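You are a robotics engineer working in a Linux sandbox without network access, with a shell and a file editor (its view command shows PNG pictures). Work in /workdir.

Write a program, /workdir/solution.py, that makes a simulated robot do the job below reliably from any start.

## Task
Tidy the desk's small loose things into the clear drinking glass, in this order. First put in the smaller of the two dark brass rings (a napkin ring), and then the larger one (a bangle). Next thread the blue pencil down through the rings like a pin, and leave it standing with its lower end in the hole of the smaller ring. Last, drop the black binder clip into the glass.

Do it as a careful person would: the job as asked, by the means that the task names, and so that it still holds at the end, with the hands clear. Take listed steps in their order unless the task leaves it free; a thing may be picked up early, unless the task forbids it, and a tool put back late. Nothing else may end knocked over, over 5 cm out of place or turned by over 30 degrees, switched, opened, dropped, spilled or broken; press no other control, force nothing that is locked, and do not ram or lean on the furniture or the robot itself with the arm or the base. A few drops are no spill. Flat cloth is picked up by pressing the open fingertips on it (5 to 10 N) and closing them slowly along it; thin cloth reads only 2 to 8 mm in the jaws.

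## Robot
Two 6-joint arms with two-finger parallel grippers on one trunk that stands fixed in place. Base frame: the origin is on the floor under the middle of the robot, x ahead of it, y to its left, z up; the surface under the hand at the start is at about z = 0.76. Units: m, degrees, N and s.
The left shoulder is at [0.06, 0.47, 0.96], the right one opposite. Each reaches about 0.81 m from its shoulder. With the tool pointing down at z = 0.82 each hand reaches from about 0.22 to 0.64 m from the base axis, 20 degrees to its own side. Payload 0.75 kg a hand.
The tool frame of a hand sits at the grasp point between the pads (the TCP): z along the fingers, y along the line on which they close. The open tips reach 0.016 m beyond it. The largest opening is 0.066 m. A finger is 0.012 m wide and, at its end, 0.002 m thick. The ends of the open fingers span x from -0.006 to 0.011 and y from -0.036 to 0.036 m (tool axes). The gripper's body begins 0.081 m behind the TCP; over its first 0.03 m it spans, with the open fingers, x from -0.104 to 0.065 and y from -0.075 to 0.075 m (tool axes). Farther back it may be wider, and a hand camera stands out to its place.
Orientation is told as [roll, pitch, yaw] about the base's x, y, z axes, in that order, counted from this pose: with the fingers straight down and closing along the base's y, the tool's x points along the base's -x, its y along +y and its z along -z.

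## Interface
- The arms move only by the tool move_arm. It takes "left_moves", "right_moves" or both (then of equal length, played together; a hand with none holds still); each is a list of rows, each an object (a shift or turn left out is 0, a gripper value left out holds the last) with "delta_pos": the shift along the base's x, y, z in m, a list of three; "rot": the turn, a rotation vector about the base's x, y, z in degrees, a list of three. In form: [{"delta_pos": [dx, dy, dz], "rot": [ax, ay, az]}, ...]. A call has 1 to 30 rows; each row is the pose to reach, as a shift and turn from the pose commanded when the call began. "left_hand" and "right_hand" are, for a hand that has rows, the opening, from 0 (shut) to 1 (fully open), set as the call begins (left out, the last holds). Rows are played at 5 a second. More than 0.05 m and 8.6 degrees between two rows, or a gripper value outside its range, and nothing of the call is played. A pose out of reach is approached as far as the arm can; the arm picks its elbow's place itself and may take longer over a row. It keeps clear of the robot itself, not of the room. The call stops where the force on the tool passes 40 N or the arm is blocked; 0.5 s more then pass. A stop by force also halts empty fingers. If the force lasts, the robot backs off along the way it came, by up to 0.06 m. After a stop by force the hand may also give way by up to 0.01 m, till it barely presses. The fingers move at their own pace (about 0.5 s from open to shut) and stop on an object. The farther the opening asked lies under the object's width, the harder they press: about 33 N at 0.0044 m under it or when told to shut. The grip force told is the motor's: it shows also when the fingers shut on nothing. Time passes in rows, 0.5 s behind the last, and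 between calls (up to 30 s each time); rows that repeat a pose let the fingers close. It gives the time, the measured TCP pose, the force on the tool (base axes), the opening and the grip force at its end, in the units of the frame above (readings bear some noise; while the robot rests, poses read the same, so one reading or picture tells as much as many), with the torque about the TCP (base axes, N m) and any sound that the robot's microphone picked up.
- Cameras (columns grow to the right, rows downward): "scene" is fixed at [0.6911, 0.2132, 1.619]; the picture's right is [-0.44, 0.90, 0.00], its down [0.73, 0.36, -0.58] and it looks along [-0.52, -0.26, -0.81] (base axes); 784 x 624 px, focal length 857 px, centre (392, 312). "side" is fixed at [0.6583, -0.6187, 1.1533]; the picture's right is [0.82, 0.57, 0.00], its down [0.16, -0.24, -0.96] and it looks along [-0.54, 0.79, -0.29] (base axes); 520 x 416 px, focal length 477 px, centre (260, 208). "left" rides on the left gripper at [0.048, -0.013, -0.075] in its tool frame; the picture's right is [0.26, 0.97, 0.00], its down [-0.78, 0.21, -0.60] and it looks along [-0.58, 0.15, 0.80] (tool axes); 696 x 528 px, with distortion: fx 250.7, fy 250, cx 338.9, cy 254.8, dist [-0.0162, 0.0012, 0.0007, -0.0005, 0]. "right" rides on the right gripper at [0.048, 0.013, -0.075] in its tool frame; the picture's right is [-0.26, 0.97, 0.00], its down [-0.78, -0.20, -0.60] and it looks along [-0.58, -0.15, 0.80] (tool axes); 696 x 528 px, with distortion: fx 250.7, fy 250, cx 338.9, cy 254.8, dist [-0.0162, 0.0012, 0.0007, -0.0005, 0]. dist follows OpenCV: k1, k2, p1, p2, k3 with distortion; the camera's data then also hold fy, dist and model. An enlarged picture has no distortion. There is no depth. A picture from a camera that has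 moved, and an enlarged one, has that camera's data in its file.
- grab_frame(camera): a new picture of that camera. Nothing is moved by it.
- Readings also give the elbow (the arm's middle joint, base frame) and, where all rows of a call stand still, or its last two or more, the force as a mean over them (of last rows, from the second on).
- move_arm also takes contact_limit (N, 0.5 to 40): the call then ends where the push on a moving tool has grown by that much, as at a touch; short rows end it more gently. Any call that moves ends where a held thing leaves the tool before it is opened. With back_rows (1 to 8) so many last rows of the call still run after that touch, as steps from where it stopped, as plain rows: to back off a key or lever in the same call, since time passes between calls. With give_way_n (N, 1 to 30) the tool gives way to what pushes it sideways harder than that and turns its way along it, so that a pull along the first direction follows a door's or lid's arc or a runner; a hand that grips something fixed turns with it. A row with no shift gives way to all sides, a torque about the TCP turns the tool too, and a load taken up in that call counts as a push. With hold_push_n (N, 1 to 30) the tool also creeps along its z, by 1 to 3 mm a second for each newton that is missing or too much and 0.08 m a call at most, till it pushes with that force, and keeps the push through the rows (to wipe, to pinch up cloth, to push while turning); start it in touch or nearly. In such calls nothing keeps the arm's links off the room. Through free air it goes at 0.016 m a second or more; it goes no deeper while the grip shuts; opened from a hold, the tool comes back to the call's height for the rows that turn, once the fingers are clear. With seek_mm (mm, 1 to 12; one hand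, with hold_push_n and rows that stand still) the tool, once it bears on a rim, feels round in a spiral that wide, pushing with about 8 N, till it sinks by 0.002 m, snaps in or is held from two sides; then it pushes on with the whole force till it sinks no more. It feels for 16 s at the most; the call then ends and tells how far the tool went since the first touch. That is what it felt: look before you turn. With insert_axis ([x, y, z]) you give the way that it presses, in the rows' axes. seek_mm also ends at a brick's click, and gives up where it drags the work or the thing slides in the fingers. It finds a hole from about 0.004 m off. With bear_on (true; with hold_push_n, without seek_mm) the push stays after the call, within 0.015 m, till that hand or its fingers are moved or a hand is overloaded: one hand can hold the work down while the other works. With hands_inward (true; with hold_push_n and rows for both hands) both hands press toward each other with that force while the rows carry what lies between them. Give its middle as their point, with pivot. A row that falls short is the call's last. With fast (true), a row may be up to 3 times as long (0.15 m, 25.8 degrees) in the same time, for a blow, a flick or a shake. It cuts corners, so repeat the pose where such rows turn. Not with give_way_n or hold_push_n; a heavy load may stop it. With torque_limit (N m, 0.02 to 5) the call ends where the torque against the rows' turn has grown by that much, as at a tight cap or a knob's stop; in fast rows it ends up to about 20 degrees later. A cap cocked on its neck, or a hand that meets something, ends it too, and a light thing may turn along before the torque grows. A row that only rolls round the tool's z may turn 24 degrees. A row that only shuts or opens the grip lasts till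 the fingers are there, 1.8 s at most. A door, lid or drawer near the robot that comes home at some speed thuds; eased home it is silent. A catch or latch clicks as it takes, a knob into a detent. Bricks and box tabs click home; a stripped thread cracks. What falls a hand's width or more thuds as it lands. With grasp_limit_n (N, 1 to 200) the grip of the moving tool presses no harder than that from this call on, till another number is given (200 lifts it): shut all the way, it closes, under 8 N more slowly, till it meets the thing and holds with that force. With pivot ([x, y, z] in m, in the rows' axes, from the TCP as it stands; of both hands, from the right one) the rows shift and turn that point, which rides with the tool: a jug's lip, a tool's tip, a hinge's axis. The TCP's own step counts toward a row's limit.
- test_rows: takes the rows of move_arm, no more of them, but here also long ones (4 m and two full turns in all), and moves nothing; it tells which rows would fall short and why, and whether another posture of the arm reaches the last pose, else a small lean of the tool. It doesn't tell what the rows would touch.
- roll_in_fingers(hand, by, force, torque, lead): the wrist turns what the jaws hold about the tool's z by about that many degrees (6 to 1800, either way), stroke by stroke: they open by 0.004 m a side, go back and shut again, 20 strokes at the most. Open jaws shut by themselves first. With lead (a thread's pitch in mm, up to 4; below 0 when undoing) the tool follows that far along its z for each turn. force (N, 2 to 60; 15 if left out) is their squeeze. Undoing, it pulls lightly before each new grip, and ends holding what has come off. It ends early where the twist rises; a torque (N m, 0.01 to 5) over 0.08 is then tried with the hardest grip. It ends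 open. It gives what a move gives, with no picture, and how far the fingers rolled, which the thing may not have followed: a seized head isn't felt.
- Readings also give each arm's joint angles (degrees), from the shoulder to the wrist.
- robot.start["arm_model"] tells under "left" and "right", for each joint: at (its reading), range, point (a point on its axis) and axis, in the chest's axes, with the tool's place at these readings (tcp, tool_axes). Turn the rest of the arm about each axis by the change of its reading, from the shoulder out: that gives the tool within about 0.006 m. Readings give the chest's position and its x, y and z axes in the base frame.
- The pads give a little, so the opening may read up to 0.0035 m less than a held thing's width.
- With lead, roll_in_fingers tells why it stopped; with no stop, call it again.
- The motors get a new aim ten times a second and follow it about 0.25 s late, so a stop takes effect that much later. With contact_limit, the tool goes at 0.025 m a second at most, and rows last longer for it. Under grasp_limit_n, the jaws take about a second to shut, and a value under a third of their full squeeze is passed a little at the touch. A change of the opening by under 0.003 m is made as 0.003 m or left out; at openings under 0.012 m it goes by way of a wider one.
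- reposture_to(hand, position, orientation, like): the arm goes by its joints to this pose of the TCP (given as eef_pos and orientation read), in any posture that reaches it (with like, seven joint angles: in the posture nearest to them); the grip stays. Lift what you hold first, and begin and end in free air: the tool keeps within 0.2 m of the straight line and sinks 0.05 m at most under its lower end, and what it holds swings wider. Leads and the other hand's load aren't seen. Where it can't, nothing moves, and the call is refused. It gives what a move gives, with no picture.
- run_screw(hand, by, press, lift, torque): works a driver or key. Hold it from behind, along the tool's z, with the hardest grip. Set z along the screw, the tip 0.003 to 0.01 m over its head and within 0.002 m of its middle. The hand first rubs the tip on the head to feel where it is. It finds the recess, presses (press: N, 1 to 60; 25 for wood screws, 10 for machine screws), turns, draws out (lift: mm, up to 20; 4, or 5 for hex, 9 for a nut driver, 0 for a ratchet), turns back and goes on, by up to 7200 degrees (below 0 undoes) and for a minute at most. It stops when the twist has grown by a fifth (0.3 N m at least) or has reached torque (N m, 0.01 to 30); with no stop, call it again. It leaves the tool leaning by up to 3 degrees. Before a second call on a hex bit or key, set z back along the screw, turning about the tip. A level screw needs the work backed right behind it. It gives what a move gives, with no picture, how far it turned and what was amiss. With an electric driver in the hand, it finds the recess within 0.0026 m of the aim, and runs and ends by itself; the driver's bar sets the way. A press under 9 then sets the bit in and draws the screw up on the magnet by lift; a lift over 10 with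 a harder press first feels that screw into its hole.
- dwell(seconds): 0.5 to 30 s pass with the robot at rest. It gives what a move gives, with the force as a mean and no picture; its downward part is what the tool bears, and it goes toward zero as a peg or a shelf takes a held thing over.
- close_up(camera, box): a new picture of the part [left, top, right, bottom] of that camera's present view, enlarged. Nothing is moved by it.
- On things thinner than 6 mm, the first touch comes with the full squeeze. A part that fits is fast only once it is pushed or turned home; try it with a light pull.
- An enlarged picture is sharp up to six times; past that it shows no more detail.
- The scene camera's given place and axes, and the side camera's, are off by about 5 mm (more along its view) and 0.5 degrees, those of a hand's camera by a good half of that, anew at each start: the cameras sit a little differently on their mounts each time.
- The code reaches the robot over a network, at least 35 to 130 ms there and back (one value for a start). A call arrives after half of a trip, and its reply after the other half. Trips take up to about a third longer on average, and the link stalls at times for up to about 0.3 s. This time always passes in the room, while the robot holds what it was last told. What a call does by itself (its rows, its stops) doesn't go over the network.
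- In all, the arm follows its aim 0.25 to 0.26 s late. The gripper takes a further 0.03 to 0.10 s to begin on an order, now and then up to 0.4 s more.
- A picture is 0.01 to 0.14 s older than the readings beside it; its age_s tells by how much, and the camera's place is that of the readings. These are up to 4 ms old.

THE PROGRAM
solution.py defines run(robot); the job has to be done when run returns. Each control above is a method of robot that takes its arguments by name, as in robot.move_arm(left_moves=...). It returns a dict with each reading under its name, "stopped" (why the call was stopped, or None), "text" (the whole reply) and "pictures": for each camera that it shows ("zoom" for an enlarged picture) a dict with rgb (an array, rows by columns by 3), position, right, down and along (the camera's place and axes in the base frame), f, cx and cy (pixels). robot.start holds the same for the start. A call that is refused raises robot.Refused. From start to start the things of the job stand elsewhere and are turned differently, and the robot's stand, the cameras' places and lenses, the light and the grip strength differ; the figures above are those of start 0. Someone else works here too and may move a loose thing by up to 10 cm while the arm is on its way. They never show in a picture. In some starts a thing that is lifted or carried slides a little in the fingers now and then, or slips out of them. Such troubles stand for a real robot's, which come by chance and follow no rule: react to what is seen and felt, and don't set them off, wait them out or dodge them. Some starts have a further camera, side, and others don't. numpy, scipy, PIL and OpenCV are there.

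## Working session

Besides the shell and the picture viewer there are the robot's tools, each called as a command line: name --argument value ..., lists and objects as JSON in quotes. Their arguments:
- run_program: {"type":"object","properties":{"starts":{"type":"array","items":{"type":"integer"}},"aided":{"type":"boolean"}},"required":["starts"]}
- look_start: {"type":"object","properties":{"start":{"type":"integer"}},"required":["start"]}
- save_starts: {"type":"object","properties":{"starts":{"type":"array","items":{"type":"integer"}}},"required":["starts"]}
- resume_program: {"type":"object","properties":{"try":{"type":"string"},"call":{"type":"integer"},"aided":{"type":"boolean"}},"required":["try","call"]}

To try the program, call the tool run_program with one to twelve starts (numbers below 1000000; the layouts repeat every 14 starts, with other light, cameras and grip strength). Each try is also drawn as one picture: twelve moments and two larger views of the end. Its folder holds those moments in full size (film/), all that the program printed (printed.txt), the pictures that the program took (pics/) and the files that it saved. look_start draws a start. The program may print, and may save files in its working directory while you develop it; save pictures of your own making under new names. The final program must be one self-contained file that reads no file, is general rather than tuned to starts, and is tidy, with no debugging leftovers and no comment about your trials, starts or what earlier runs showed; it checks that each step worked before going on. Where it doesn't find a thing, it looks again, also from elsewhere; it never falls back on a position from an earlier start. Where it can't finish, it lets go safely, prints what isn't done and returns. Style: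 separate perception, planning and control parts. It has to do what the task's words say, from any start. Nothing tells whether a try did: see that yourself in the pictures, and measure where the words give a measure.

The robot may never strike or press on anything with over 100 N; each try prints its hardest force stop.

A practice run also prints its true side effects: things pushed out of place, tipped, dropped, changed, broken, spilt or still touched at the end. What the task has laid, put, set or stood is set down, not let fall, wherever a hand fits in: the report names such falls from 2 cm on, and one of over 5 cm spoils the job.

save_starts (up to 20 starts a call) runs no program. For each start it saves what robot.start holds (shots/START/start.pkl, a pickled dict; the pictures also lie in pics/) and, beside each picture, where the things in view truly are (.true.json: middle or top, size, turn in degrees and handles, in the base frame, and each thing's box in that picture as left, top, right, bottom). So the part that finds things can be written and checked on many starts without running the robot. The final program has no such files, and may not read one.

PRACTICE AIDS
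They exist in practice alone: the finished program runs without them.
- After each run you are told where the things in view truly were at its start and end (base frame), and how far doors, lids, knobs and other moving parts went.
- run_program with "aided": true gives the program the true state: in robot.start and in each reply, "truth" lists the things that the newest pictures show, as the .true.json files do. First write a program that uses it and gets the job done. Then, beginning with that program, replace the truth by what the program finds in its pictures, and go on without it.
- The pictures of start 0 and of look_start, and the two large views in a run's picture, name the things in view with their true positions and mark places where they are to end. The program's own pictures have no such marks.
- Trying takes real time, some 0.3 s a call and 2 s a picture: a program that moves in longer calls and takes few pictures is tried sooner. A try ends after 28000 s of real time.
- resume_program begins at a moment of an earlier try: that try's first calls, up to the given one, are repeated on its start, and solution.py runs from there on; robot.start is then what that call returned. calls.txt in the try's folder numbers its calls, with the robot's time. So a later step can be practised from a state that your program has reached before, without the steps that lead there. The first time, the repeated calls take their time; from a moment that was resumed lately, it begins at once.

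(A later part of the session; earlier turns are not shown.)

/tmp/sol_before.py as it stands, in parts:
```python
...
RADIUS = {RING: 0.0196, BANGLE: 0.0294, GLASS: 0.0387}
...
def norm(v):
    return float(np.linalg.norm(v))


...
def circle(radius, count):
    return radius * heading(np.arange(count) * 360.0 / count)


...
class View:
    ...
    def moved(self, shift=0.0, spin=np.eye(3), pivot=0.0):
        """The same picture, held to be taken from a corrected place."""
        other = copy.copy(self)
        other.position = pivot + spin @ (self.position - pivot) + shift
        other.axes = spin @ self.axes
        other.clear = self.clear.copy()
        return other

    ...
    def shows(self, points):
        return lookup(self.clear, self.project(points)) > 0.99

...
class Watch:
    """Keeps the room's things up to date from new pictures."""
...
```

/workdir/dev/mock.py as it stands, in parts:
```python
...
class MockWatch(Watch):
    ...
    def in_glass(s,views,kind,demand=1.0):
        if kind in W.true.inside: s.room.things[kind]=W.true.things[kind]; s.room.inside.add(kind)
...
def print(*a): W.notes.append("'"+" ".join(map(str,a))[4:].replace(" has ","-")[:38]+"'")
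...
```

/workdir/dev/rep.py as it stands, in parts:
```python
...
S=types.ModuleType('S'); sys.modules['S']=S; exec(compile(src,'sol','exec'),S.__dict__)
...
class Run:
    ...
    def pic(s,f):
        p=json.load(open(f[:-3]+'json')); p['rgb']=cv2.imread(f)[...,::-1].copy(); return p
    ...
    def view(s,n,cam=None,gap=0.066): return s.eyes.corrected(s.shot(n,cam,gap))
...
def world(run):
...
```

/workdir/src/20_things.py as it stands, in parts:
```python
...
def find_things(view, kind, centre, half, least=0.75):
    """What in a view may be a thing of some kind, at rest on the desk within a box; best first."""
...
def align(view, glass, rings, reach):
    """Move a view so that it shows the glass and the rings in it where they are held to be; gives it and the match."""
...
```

View /workdir/v/a.png

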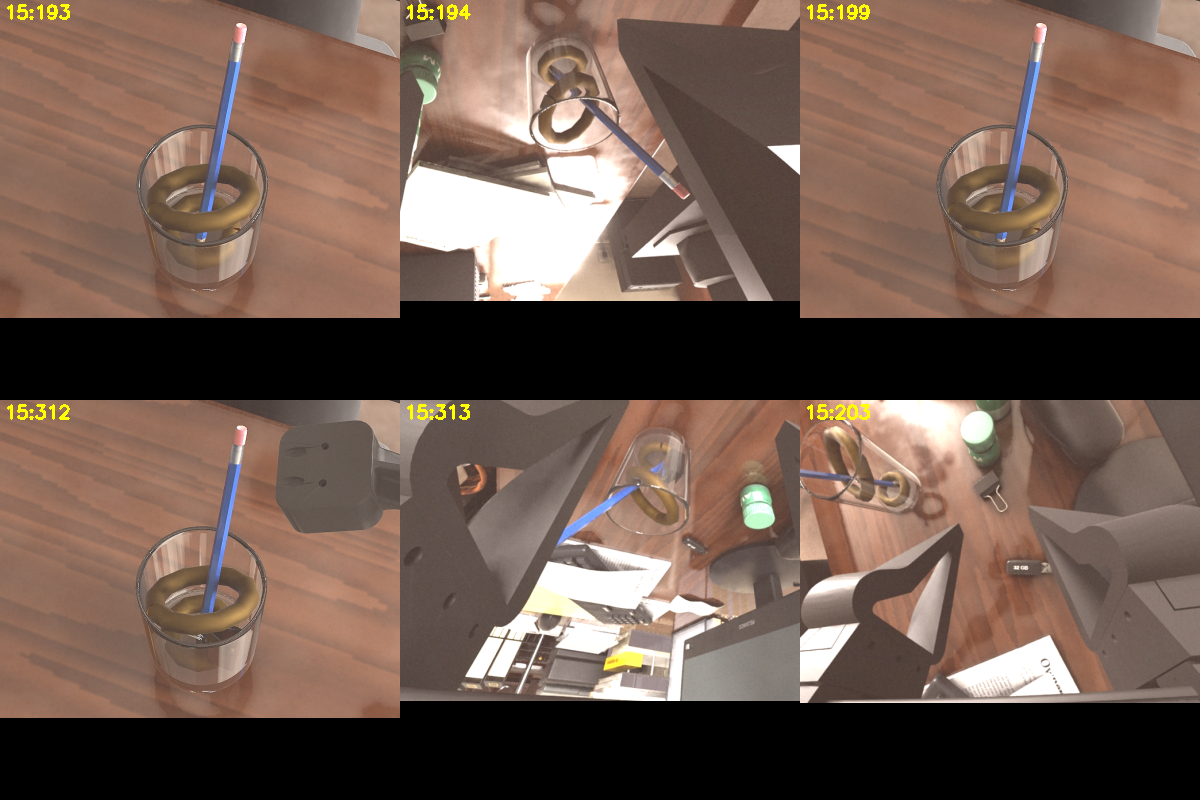

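```bash
cd /workdir/dev; cat > t53.py <<'E'
from rep import *
r=world('050_start115'); W=S.Watch(r.eyes,r.room); T=r.room.things
print('glass',T[S.GLASS].point)
def views(ns,cams):
    out=[]
    for n,c in zip(ns,cams):
        rings=[T[S.RING]] if S.RING in r.room.inside else []
        v,m=S.align(r.view(n,c),T[S.GLASS],rings,0.02 if c=='scene' else 0.035); print(n,c,'match %.2f'%m,'moved',(v.position-r.view(n,c).position)); out.append(v)
    return out
def strays():
    p,ring=T[S.PENCIL],T[S.RING]; c=p.point+p.way*(ring.point-p.point)[2]/p.way[2]
    print('pencil',p.point-T[S.GLASS].point,p.way,'score %.2f'%p.score,'off %.4f'%np.linalg.norm(c-ring.point),S.RADIUS[S.RING])
v=views((73,74),('scene','left')); W.in_glass(v,S.RING); print('ring',T[S.RING].point-T[S.GLASS].point,T[S.RING].score)
for cam in('left','right'):
  print(cam, [ (n,np.round(r.pic(r.files[n])['position'],3)) for n in (74,126,194,313)])
  break
v=views((193,194),('scene','right')); W.in_glass(v,S.PENCIL); strays()
v=views((312,313),('scene','left')); W.in_glass(v,S.PENCIL); strays()
E
python t53.py
```

```text
glass [0.4032 0.0765 0.851 ]
73 scene match 0.70 moved [-0.0165 -0.0016  0.0073]
74 left match 0.66 moved [0.0112 0.0013 0.0066]
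ring [-0.002  -0.0008 -0.0766] 0.5182168483734131
left [(74, array([0.358, 0.21 , 0.986])), (126, array([ 0.439, -0.071,  0.963])), (194, array([ 0.462, -0.149,  1.012])), (313, array([0.352, 0.265, 0.981]))]
193 scene match 0.46 moved [-0.008  -0.0114  0.0038]
194 right match 0.38 moved [0.0071 0.0059 0.0151]
pencil [ 0.009   0.0028 -0.0742] [ 0.463   0.0236 -0.886 ] score 1.24 off 0.0128 0.0196
312 scene match 0.38 moved [-0.0008 -0.0112  0.0017]
313 left match 0.35 moved [ 0.0048 -0.0011  0.0097]
pencil [ 0.0124  0.0045 -0.0766] [ 0.5184  0.0407 -0.8541] score 1.33 off 0.0153 0.0196
```

```bash
cd /workdir; ls runs/050_start117/pics | grep png | tr '\n' ' '; echo; ls runs/050_start110/pics | grep png | tr '\n' ' '
```

```text
000_left.png 000_right.png 000_scene.png 000_side.png 003_scene.png 004_left.png 005_right.png 008_scene.png 009_left.png 010_right.png 016_scene.png 020_right.png 022_right.png 023_scene.png 045_right.png 047_right.png 049_right.png 064_zoom.png 065_zoom.png 069_scene.png 073_right.png 075_right.png 076_scene.png 097_right.png 100_right.png 105_right.png 111_right.png 125_zoom.png 126_zoom.png 130_scene.png 133_left.png 136_left.png 137_scene.png 160_zoom.png 161_zoom.png 165_zoom.png 166_zoom.png 169_zoom.png 170_zoom.png 173_zoom.png 174_zoom.png 178_zoom.png 179_zoom.png 187_zoom.png 188_zoom.png 197_zoom.png 198_zoom.png 205_zoom.png 206_zoom.png 209_scene.png 210_zoom.png 215_right.png 217_right.png 218_scene.png 256_scene.png 257_zoom.png 261_right.png 263_right.png 264_scene.png 281_right.png 283_right.png 288_right.png 292_right.png 296_right.png 297_scene.png 300_right.png 302_right.png 307_right.png 310_right.png 314_right.png 317_right.png 321_right.png 323_right.png 326_right.png 331_right.png 332_scene.png 335_right.png 337_right.png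 342_right.png 347_right.png 350_right.png 353_right.png 354_scene.png 357_right.png 359_right.png 364_right.png 369_right.png 373_right.png 378_right.png 379_scene.png 382_right.png 384_right.png 389_right.png 394_right.png 399_right.png 411_scene.png 414_zoom.png 415_zoom.png 
000_left.png 000_right.png 000_scene.png 000_side.png 003_scene.png 004_left.png 005_right.png 008_scene.png 009_left.png 010_right.png 017_scene.png 022_left.png 025_left.png 026_scene.png 050_left.png 052_left.png 058_left.png 073_zoom.png 074_zoom.png 078_scene.png 083_right.png 085_right.png 086_scene.png 107_right.png 109_right.png 114_right.png 128_zoom.png 129_zoom.png 135_left.png 137_left.png 142_left.png 161_zoom.png 162_zoom.png 165_scene.png 168_left.png 170_left.png 171_scene.png 194_zoom.png 195_zoom.png 198_zoom.png 199_zoom.png 202_zoom.png 203_zoom.png 212_zoom.png 213_zoom.png 220_zoom.png 221_zoom.png 228_zoom.png 229_zoom.png 233_scene.png 234_zoom.png 239_left.png 241_left.png 242_scene.png 281_scene.png 282_zoom.png 286_left.png 288_left.png 290_left.png 291_scene.png 309_left.png 311_left.png 316_left.png 325_scene.png 328_zoom.png 329_zoom.png 
```

View /workdir/runs/050_start117/film.png

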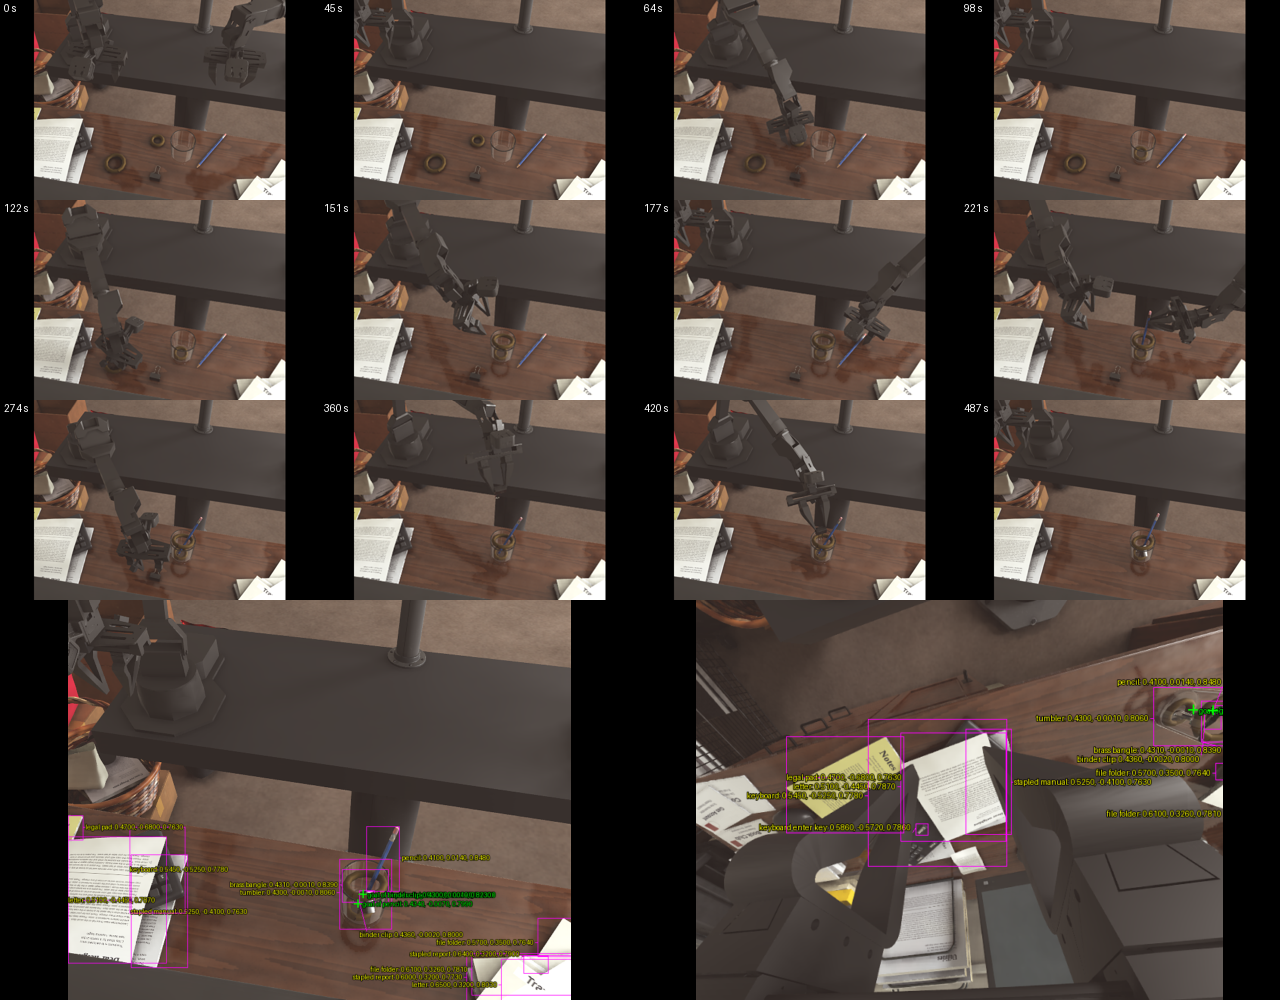

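```bash
cd /workdir; python - <<'E'
import cv2,glob,numpy as np
ims=[]
for n in (281,283,288,292,296,399):
    f=glob.glob(f'/workdir/runs/050_start117/pics/{n}_*.png')[0]; im=cv2.imread(f).astype(float)
    im=np.clip(im*110/np.median(im),0,255).astype(np.uint8)[20:440,120:600].copy(); cv2.putText(im,str(n),(4,18),0,0.6,(0,255,255),2); ims.append(im)
cv2.imwrite('v/a.png',np.vstack([np.hstack(ims[:3]),np.hstack(ims[3:])]))
E
grep -n "def find_things" -B2 -A30 src/20_things.py; grep -n "def round_match" -A40 src/20_things.py;  grep -n "def find_round\|def fit_round\|def find_ring" -A36 src/20_things.py
```

```text
258-
259-
260:def find_things(view, kind, centre, half, least=0.75):
261-    """What in a view may be a thing of some kind, at rest on the desk within a box; best first."""
262-    centre = at_height(centre, REST_Z[kind])
263-    patch = Patch(view, centre, np.add(half, 0.1 if kind == PENCIL else 0.045), 0.001)
264-    if patch.seen.sum() < 1000:
265-        return []
266-    if kind == PENCIL:
267-        return fit_pencil(patch)
268-    spots = rim_spots(patch) if kind == GLASS else clip_spots(patch) if kind == CLIP else ring_spots(patch, kind)
269-    guesses = [p for p in patch.peaks(spots, 0.03, 40) if np.all(abs(p - centre)[:2] < half)][:6 if kind == CLIP else 3]
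270-    found = [fit_clip(view, guess) if kind == CLIP else fit_round(view, kind, guess, least) for guess in guesses]
271-    return sorted(found, key=lambda thing: -thing.score)
272-
273-
274-def facing_patch(view, point, half):
275-    """A patch that stands square to the line of sight."""
276-    return Patch(view, point, half, np.clip(0.8 * view.grain(point), 0.0005, 0.001), sight_frame(view, point))
277-
278-
279-def fit_ring(views, guess, shifts, tilts, least=0.6):
280-    """Fit a ring that needn't lie level to some views, starting from the best of some shifts and tilts."""
281-    matches = [round_match(facing_patch(view, guess.point, 0.075), guess.kind, least) for view in views]
282-    frame = guess.frame()
283-
284-    def score(rows):
285-        return np.mean([match(guess.point + rows[:, :3], frame @ tipped(rows[:, 3:])) for match in matches], axis=0)
286-
287-    rough = grid(*shifts, tilts, tilts)
288-    best, value = climb(score, rough, [0.002, 0.002, 0.002, 5, 5], (2, 2))
289-    way = (frame @ tipped(best[None, 3:]))[0, :, 2]
290-    return Thing(guess.kind, guess.point + best[:3], way * np.copysign(1, way[2]), value)
65:def round_match(patch, kind, least):
66-    """The function that tells how well a ring or the rim, given by centres and frames, fits a patch."""
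67-    if kind == GLASS:
68-        return partial(rim_match, patch, [patch.blur(image, 0.0006) for image in (patch.light, patch.redness)], least)
69-    return partial(ring_match, patch, patch.blur(patch.brass, 0.001), kind, least)
70-
71-
72-def fit_round(view, kind, guess, least):
73-    """Refine a level ring or the glass's rim; its size in the picture tells how far off it is."""
74-    patch = Patch(view, guess, RADIUS[kind] + 0.03, np.clip(0.8 * view.grain(guess), 0.0004, 0.001))
75-    match = round_match(patch, kind, least)
76-    sight = sight_frame(view, guess)
77-    deep = 0.025 * norm(guess - view.position)
78-
79-    def score(rows):
80-        return match(guess + rows @ sight.T, np.eye(3)) - 0.002 * (rows[:, 2] / deep) ** 2
81-
82-    best, value = climb(score, np.zeros((1, 3)), [0.0012, 0.0012, deep], ((3, 3, 4), 2, 2))
83-    return Thing(kind, guess + sight @ best, UP, value)
84-
85-
86-def kernel_grid(patch, half):
87-    steps = np.arange(-int(half / patch.step), int(half / patch.step) + 1) * patch.step
88-    return np.meshgrid(steps, steps)
89-
90-
91-def ring_spots(patch, kind):
92-    """How much each place of a patch looks like the middle of a brass ring."""
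93-    x, y = kernel_grid(patch, RADIUS[kind] + 0.016)
94-    off = np.hypot(x, y) - RADIUS[kind]
95-    brass = soft(patch.blur(patch.brass, 0.0012) - np.median(patch.brass[patch.seen > 0]) - 0.08, 0.1) / 2
96-    means = []
97-    for zone in (abs(off) < 0.004, (off < -0.008) & (off > -0.016), (off > 0.008) & (off < 0.014)):
98-        kernel = (zone / zone.sum()).astype(np.float32)
99-        cover = cv2.filter2D(patch.seen, -1, kernel, borderType=cv2.BORDER_CONSTANT)
100-        means.append(cv2.filter2D(brass * patch.seen, -1, kernel) / np.maximum(cover, 0.4))
101-    return means[0] - np.maximum(means[1], means[2])
102-
103-
104-def rim_spots(patch):
105-    """How much the edges round each place of a patch run along a circle as wide as the glass's rim."""
72:def fit_round(view, kind, guess, least):
73-    """Refine a level ring or the glass's rim; its size in the picture tells how far off it is."""
74-    patch = Patch(view, guess, RADIUS[kind] + 0.03, np.clip(0.8 * view.grain(guess), 0.0004, 0.001))
75-    match = round_match(patch, kind, least)
76-    sight = sight_frame(view, guess)
77-    deep = 0.025 * norm(guess - view.position)
78-
79-    def score(rows):
80-        return match(guess + rows @ sight.T, np.eye(3)) - 0.002 * (rows[:, 2] / deep) ** 2
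81-
82-    best, value = climb(score, np.zeros((1, 3)), [0.0012, 0.0012, deep], ((3, 3, 4), 2, 2))
83-    return Thing(kind, guess + sight @ best, UP, value)
84-
85-
86-def kernel_grid(patch, half):
87-    steps = np.arange(-int(half / patch.step), int(half / patch.step) + 1) * patch.step
88-    return np.meshgrid(steps, steps)
89-
90-
91-def ring_spots(patch, kind):
92-    """How much each place of a patch looks like the middle of a brass ring."""
93-    x, y = kernel_grid(patch, RADIUS[kind] + 0.016)
94-    off = np.hypot(x, y) - RADIUS[kind]
95-    brass = soft(patch.blur(patch.brass, 0.0012) - np.median(patch.brass[patch.seen > 0]) - 0.08, 0.1) / 2
96-    means = []
97-    for zone in (abs(off) < 0.004, (off < -0.008) & (off > -0.016), (off > 0.008) & (off < 0.014)):
98-        kernel = (zone / zone.sum()).astype(np.float32)
99-        cover = cv2.filter2D(patch.seen, -1, kernel, borderType=cv2.BORDER_CONSTANT)
100-        means.append(cv2.filter2D(brass * patch.seen, -1, kernel) / np.maximum(cover, 0.4))
101-    return means[0] - np.maximum(means[1], means[2])
102-
103-
104-def rim_spots(patch):
105-    """How much the edges round each place of a patch run along a circle as wide as the glass's rim."""
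106-    tensor = 0
107-    for image in (patch.light, patch.redness):
108-        image = patch.blur(image, 0.001)
```

View /workdir/v/a.png

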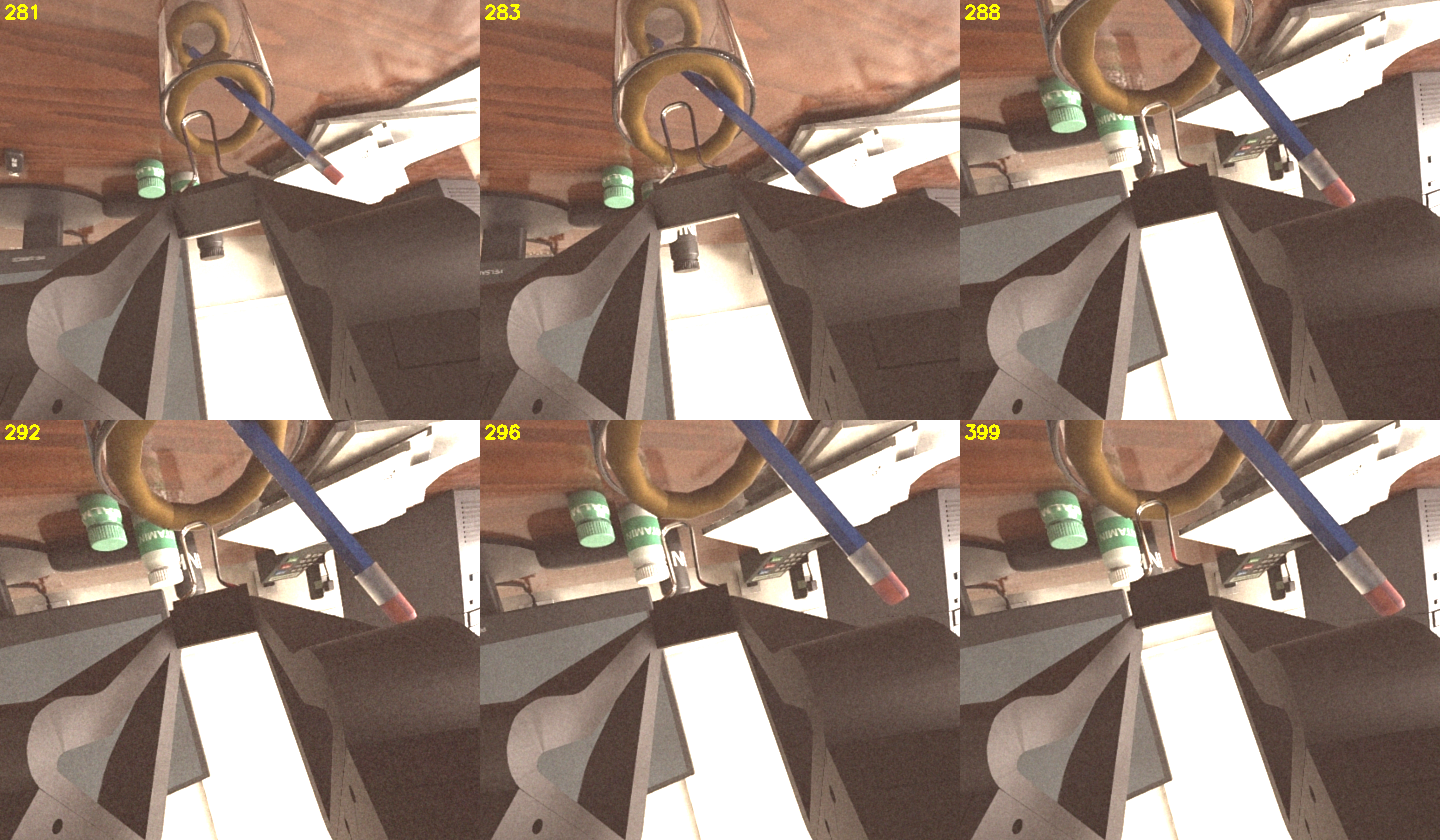

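```bash
cd /workdir/dev; cat > t54.py <<'E'
from rep import *
r=world('050_start117'); T=r.room.things; g=T[S.GLASS].point
print('glass',g)
for n in (281,283,288,292,296,300,302,307,310,314,317,321,323,326,331,335,337,342,347,350,353,357,359,364,369,373,378,382,384,389,394,399):
    v=r.view(n,gap=0.031); out=[]
    for t in S.find_things(v.moved(-0.008*S.UP),S.GLASS,g,(0.025,0.025),0.4)[:2]: out.append(f'{(1000*(t.point-g)).round(0)} {t.score:.2f}')
    rim=g+S.circle(S.RADIUS[S.GLASS],48)
    print(n,(1000*(v.position-g)).round(0),'shown %.2f'%v.shows(rim).mean(),out)
E
python t54.py; sed -n 1,64p ../src/20_things.py
```

```text
glass [0.4297 0.0001 0.851 ]
281 [-137.  -56.  135.] shown 1.00 ['[-5. 10. -9.] 0.43']
283 [-114.  -37.  112.] shown 1.00 ['[-6.  8. -4.] 0.46']
288 [-112.  -39.   65.] shown 1.00 ['[-10.  -0.   6.] 0.40']
292 [-106.  -42.   66.] shown 0.90 ['[-15.   3.   5.] 0.37']
296 [-106.  -50.   72.] shown 0.81 ['[-20.   6.   6.] 0.37']
300 [-132.  -62.  142.] shown 1.00 ['[-7.  8. -5.] 0.46']
302 [-112.  -34.  110.] shown 1.00 ['[-1. 10. -5.] 0.47']
307 [-109.  -39.   62.] shown 1.00 ['[-5. -5.  2.] 0.41']
310 [-116.  -43.   71.] shown 1.00 ['[-1. -1. -0.] 0.37']
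314 [-108.  -53.   75.] shown 0.81 ['[-2.  5. -6.] 0.40', '[12. 27.  3.] 0.27']
317 [-108.  -48.   80.] shown 0.73 ['[-2. -4.  1.] 0.44']
321 [-134.  -57.  141.] shown 1.00 ['[-6.  8. -5.] 0.47']
323 [-117.  -41.  112.] shown 1.00 ['[-6.  8. -4.] 0.53']
326 [-110.  -40.   66.] shown 1.00 ['[ 0. -1. -1.] 0.36']
331 [-105.  -49.   72.] shown 0.81 ['[-17.  11.   2.] 0.43', '[ 7. 20. -3.] 0.27']
335 [-128.  -60.  142.] shown 1.00 ['[-6.  8. -5.] 0.50']
337 [-111.  -37.  109.] shown 1.00 ['[-4.  9. -8.] 0.49']
342 [-109.  -40.   64.] shown 1.00 ['[-6. -0.  4.] 0.38']
347 [-106.  -42.   66.] shown 0.94 ['[-6. -5.  2.] 0.37']
350 [-115.  -43.   70.] shown 1.00 ['[-2. -1. -1.] 0.35']
353 [-107.  -45.   69.] shown 0.92 ['[-7. -8.  3.] 0.41']
357 [-129.  -59.  144.] shown 1.00 ['[-7.  8. -5.] 0.47']
359 [-114.  -40.  109.] shown 1.00 ['[-6.  8. -4.] 0.48']
364 [-109.  -40.   63.] shown 1.00 ['[-1. -0.  1.] 0.37']
369 [-117.  -43.   72.] shown 1.00 ['[-4. -3.  1.] 0.39', '[20. 25. -6.] 0.29']
373 [-108.  -51.   72.] shown 0.81 ['[-21.   7.   5.] 0.39', '[12. 27.  3.] 0.28']
378 [-110.  -47.   80.] shown 0.77 ['[-25.   5.   5.] 0.45']
382 [-136.  -59.  145.] shown 1.00 ['[-6.  8. -6.] 0.49']
384 [-122.  -44.  116.] shown 1.00 ['[-6.  9. -6.] 0.51']
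389 [-111.  -38.   64.] shown 1.00 ['[-8.  1.  5.] 0.36']
394 [-103.  -49.   70.] shown 0.81 ['[-20.   7.   4.] 0.34', '[12. 23.  2.] 0.28']
399 [-98. -43.  68.] shown 0.73 ['[-20.  10.   2.] 0.35']


# ======================================================================================
# Perception: the things
# ======================================================================================


def soft(x, scale):
    """Squash values into -1 to 1, so that no one spot decides a match."""
    return x / np.sqrt(x * x + scale * scale)


def share(values, seen, least=0.5):
    """The mean of the values that were seen; it shrinks where less than a share of them was."""
    return (values * seen).sum(-1) / np.maximum(seen.sum(-1), least * seen.shape[-1])


def across(patch, points, tangents, offsets):
    """Places in a patch at some distances to the side of a curve in space, as the camera sees it."""
    sideways = unit(np.cross(tangents, points - patch.view.position))
    cells = patch.cell(points)
    per_metre = (patch.cell(points + 0.002 * sideways) - cells) / 0.002
    return cells + np.reshape(offsets, (-1,) + (1,) * cells.ndim) * per_metre


def hoop(centres, frames, radius, count):
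    """Points and tangents of circles."""
    spokes = circle(1.0, count)
    flipped = np.swapaxes(frames, -1, -2)
    return centres[:, None] + radius * spokes @ flipped, np.cross(UP, spokes) @ flipped


def line_strength(patch, images, cells):
    """How much the middle of three rows of places stands out as a thin line, light or dark, and greyer."""
    light, redness = (lookup(image, cells) for image in images)
    bright = np.minimum(light[1] - light[0], light[1] - light[2])
    dark = np.minimum(light[0] - light[1], light[2] - light[1])
    grey = np.minimum(redness[0], redness[2]) - redness[1]
    strength = np.maximum(np.maximum(bright, dark), 0) + np.maximum(grey, 0)
    return strength / (strength + 0.08), lookup(patch.seen, cells).min(axis=0) > 0.99


def sight_frame(view, point):
    """Axes whose third runs along the line of sight to a point."""
    ray = unit(point - view.position)
    first = unit(np.cross(view.axes[:, 1], ray))
    return np.column_stack([first, np.cross(ray, first), ray])


def ring_match(patch, brass, kind, least, centres, frames):
    """How well brass rings at these places and in these planes fit a patch, up to 1."""
    cells = across(patch, *hoop(centres, frames, RADIUS[kind], 36), [-0.0078, -0.0035, 0.0035, 0.0078])
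    values, seen = lookup(brass, cells), lookup(patch.seen, cells) > 0.99
    steps = soft(np.concatenate([values[1] - values[0], values[2] - values[3]], axis=-1), 0.15)
    return share(steps, np.concatenate([seen[0] & seen[1], seen[2] & seen[3]], axis=-1), least)


def rim_match(patch, images, least, centres, frames):
    """How well the glass's rim at these places and in these planes fits a patch, up to 1."""
    width = max(0.0028, 2.2 * patch.view.grain(patch.centre))
    cells = across(patch, *hoop(centres, frames, RADIUS[GLASS], 72), [-width, 0, width])
    return share(*line_strength(patch, images, cells), least)
```

```bash
cd /workdir/dev; grep -n "^def climb" -A26 ../src/*.py; grep -n "def hide_thing" -A14 ../src/10_camera.py; grep -n "def moved" -A14 ../src/10_camera.py; grep -n "^class Thing" -A62 ../src/00_base.py;  grep -n "^class Patch" -A50 ../src/10_camera.py; ls -d ../runs/04[2-9]* ../runs/050* | wc -l; cat ../runs/050_start117/pics/415_zoom.json | head -40; ls ../runs/050_start117
```

```text
../src/10_camera.py:31:def climb(score, starts, steps, reaches):
../src/10_camera.py-32-    """Maximise a score from the best of some rows of parameters, on grids that get finer."""
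../src/10_camera.py-33-    best, value = best_row(score, starts)
../src/10_camera.py-34-    for level, reach in enumerate(reaches):
../src/10_camera.py-35-        offsets = grid(*[np.arange(-n, n + 1) for n in np.broadcast_to(reach, best.shape)])
../src/10_camera.py-36-        best, value = best_row(score, best + offsets * steps / 2.5 ** level)
../src/10_camera.py-37-    return best, value
../src/10_camera.py-38-
../src/10_camera.py-39-
../src/10_camera.py-40-def white_balance(rgb):
../src/10_camera.py-41-    """Gains that make the picture's least red parts, which are the robot and paper, grey."""
../src/10_camera.py-42-    pixels = rgb[::4, ::4].reshape(-1, 3).astype(float)
../src/10_camera.py-43-    logs = np.log(pixels[(pixels.min(axis=1) > 20) & (pixels.max(axis=1) < 250)])
../src/10_camera.py-44-    order = np.argsort(logs[:, 0] - logs[:, 2])
../src/10_camera.py-45-    grey = np.median((logs - logs.mean(axis=1, keepdims=True))[order[len(order) // 20:len(order) // 3]], axis=0)
../src/10_camera.py-46-    return np.exp(-grey).astype(np.float32)
../src/10_camera.py-47-
../src/10_camera.py-48-
../src/10_camera.py-49-class View:
../src/10_camera.py-50-    """A picture, the camera that took it, and which of its pixels show the room."""
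../src/10_camera.py-51-
../src/10_camera.py-52-    def __init__(self, picture, gains):
../src/10_camera.py-53-        self.rgb = picture["rgb"] * gains
../src/10_camera.py-54-        self.position = np.array(picture["position"], float)
../src/10_camera.py-55-        self.axes = np.column_stack([picture["right"], picture["down"], picture["along"]])
../src/10_camera.py-56-        self.focal = np.array([picture["f"], picture.get("fy", picture["f"])])
../src/10_camera.py-57-        self.middle = np.array([picture["cx"], picture["cy"]])
139:def hide_thing(view, thing):
140-    """Mark the parts of a picture that a thing fills."""
141-    centres, radius = thing.spine()
142-    for centre in centres:
143-        view.hide(centre + (radius + 0.003) * circle(1.0, 10) @ view.axes.T)
144-
145-
146-def finger_outline(gap):
147-    """Points on the fingertips' outline as a hand's camera sees it, and points just beyond each of them."""
148-    points, beyond = [], []
149-    for side in (-1, 1):
150-        near = finger_edge(np.array([0.0, 0.025]), gap, 1, side)
151-        far = finger_edge(np.array([0.0, 0.03]), gap, -1, side, outer=False)
152-        for first, last in (near, far, (finger_edge(0.0, gap, 1, side, outer=False), far[0])):
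153-            run = np.linspace(first, last, 12)[1:-1]
61:    def moved(self, shift=0.0, spin=np.eye(3), pivot=0.0):
62-        """The same picture, held to be taken from a corrected place."""
63-        other = copy.copy(self)
64-        other.position = pivot + spin @ (self.position - pivot) + shift
65-        other.axes = spin @ self.axes
66-        other.clear = self.clear.copy()
67-        return other
68-
69-    def project(self, points):
70-        local = (points - self.position) @ self.axes
71-        depth = np.maximum(local[..., 2], 0.3 * np.linalg.norm(local, axis=-1))
72-        x, y = local[..., 0] / depth, local[..., 1] / depth
73-        k1, k2, p1, p2 = self.lens
74-        r2 = x * x + y * y
75-        swell = 1 + k1 * r2 + k2 * r2 * r2
118:class Thing:
119-    """Where a thing is.
120-
121-    The point is the centre of a ring, of the glass's rim or of the clip's body, or the pencil's tip.
122-    The way is a ring's axis, the way the pencil points, or the way the clip's handles point.
123-    """
124-    kind: str
125-    point: np.ndarray
126-    way: np.ndarray = field(default_factory=UP.copy)
127-    score: float = 0.0
128-
129-    def placed(self, pos, axes):
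130-        """A thing given in tool axes, in the room."""
131-        return replace(self, point=pos + axes @ self.point, way=axes @ self.way)
132-
133-    def held(self, pos, axes):
134-        """A thing given in the room, in tool axes."""
135-        return replace(self, point=(self.point - pos) @ axes, way=self.way @ axes)
136-
137-    def frame(self):
138-        """Axes whose third is the thing's way."""
139-        first = unit(np.cross([0.3, 0.95, 0.1], self.way))
140-        return np.column_stack([first, np.cross(self.way, first), self.way])
141-
142-    def spine(self):
143-        """The centres of a chain of balls that fills the thing, and the balls' radius."""
144-        if self.kind == PENCIL:
145-            return self.point - np.linspace(0, PENCIL_LENGTH, 18)[:, None] * self.way, 0.005
146-        if self.kind == CLIP:
147-            return self.point + np.linspace(0, 0.032, 4)[:, None] * self.way, 0.015
148-        return self.point + circle(RADIUS[self.kind], 16) @ self.frame().T, TUBE
149-
150-    def middle(self):
151-        return self.point - (self.kind == PENCIL) * PENCIL_LENGTH / 2 * self.way
152-
153-    def apart(self, other):
154-        """How far the parts of a thing on the desk lie from where they do in another sighting, at most."""
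155-        return float(np.linalg.norm((self.spine()[0] - other.spine()[0])[:, :2], axis=1).max())
156-
157-    def distance(self, points):
158-        """How far some points are from the thing's surface."""
159-        centres, radius = self.spine()
160-        along = (points - self.point) @ self.way
161-        out = np.linalg.norm(points - self.point - along[..., None] * self.way, axis=-1)
162-        if self.kind in RADIUS:
163-            return np.hypot(out - RADIUS[self.kind], along) - radius
164-        ends = (centres - self.point) @ self.way
165-        return np.hypot(out, along - np.clip(along, ends.min(), ends.max())) - radius
166-
167-
168-class Kinematics:
169-    """One arm: waist, shoulder, elbow, forearm roll, wrist pitch and wrist roll.
170-
171-    The hand truly lies a little off its readings: turned by the skew, and shifted by the offset.
172-    """
173-
174-    JOINTS = [0, 1, 3, 4, 5, 6]
175-    FLANGE = np.array([[0.0, 0.0, 1.0], [0.0, 1.0, 0.0], [-1.0, 0.0, 0.0]])
176-
177-    def __init__(self, model, chest):
178-        points = np.array(model["point"])
179-        shoulder, elbow, wrist = points[1], points[3], points[5]
180-        self.shoulder = shoulder + np.round(chest, 3)
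91:class Patch:
92-    """A view laid out on a plane at a fixed scale, with the colour measures that tell the things from wood."""
93-
94-    def __init__(self, view, centre, half, step, axes=np.eye(3)):
95-        self.view, self.centre, self.step, self.axes = view, np.asarray(centre, float), step, axes
96-        self.middle = np.round(np.broadcast_to(half, 2) / step).astype(int)
97-        cells = np.stack(np.meshgrid(*[np.arange(2 * n + 1) for n in self.middle]), axis=-1)
98-        pixels = view.project(self.point(cells))
99-        self.seen = (lookup(view.clear, pixels) > 0.99).astype(np.float32)
100-        red, green, blue = np.moveaxis(np.log(lookup(view.rgb, pixels) + 4), -1, 0)
101-        self.light = (red + green + blue) / 3
102-        self.redness = red - blue
103-        self.brass = (green - blue) - 0.55 * (red - green)
104-
105-    def point(self, cells):
106-        """The points of the plane at (column, row) places."""
107-        return self.centre + (self.step * (np.asarray(cells) - self.middle)) @ self.axes[:, :2].T
108-
109-    def cell(self, points):
110-        """The (column, row) places at which the camera sees any points."""
111-        eye = (self.view.position - self.centre) @ self.axes
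112-        rays = (points - self.view.position) @ self.axes
113-        return (eye[:2] - rays[..., :2] * eye[2] / rays[..., 2:]) / self.step + self.middle
114-
115-    def at(self, image, points):
116-        return lookup(image, self.cell(points))
117-
118-    def blur(self, image, sigma):
119-        return blur(image * self.seen, sigma / self.step) / (blur(self.seen, sigma / self.step) + 1e-4)
120-
121-    def peaks(self, image, apart, count):
122-        """The points at which an image is highest, best first."""
123-        size = int(apart / self.step) | 1
124-        rows, columns = np.nonzero((image >= cv2.dilate(image, np.ones((size, size)))) & (image > 0.02))
125-        best = np.argsort(-image[rows, columns])[:count]
126-        return self.point(np.column_stack([columns[best], rows[best]]))
127-
128-
129-def hide_fingers(view, pos, axes, gap):
130-    """Mark the parts of a hand's picture that its own gripper fills."""
131-    for side in (-1, 1):
132-        for back in ([-0.0015, 0.03], [0.03, 0.047], [0.047, 0.085]):
133-            edges = [finger_edge(np.array(back), gap + wider, x, side, outer) + [0.001 * x, 0, 0]
134-                     for x in (-1, 0, 1) for outer, wider in ((True, 0.002), (False, -0.003))]
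135-            view.hide(pos + np.vstack(edges) @ axes.T)
136-    view.hide(pos + grid([-0.06], np.linspace(-0.15, 0.15, 7), [-0.047, -0.09]) @ axes.T)
137-
138-
139-def hide_thing(view, thing):
140-    """Mark the parts of a picture that a thing fills."""
141-    centres, radius = thing.spine()
40
{"position": [0.4397, 0.197, 0.9799], "right": [0.9671, 0.2435, -0.0742], "down": [0.2294, -0.7066, 0.6694], "along": [0.1106, -0.6644, -0.7392], "f": 414.0, "cx": 518.1, "cy": 102.3, "age_s": 0.026}calls.txt
film
film.png
pics
printed.txt
solution.py
```

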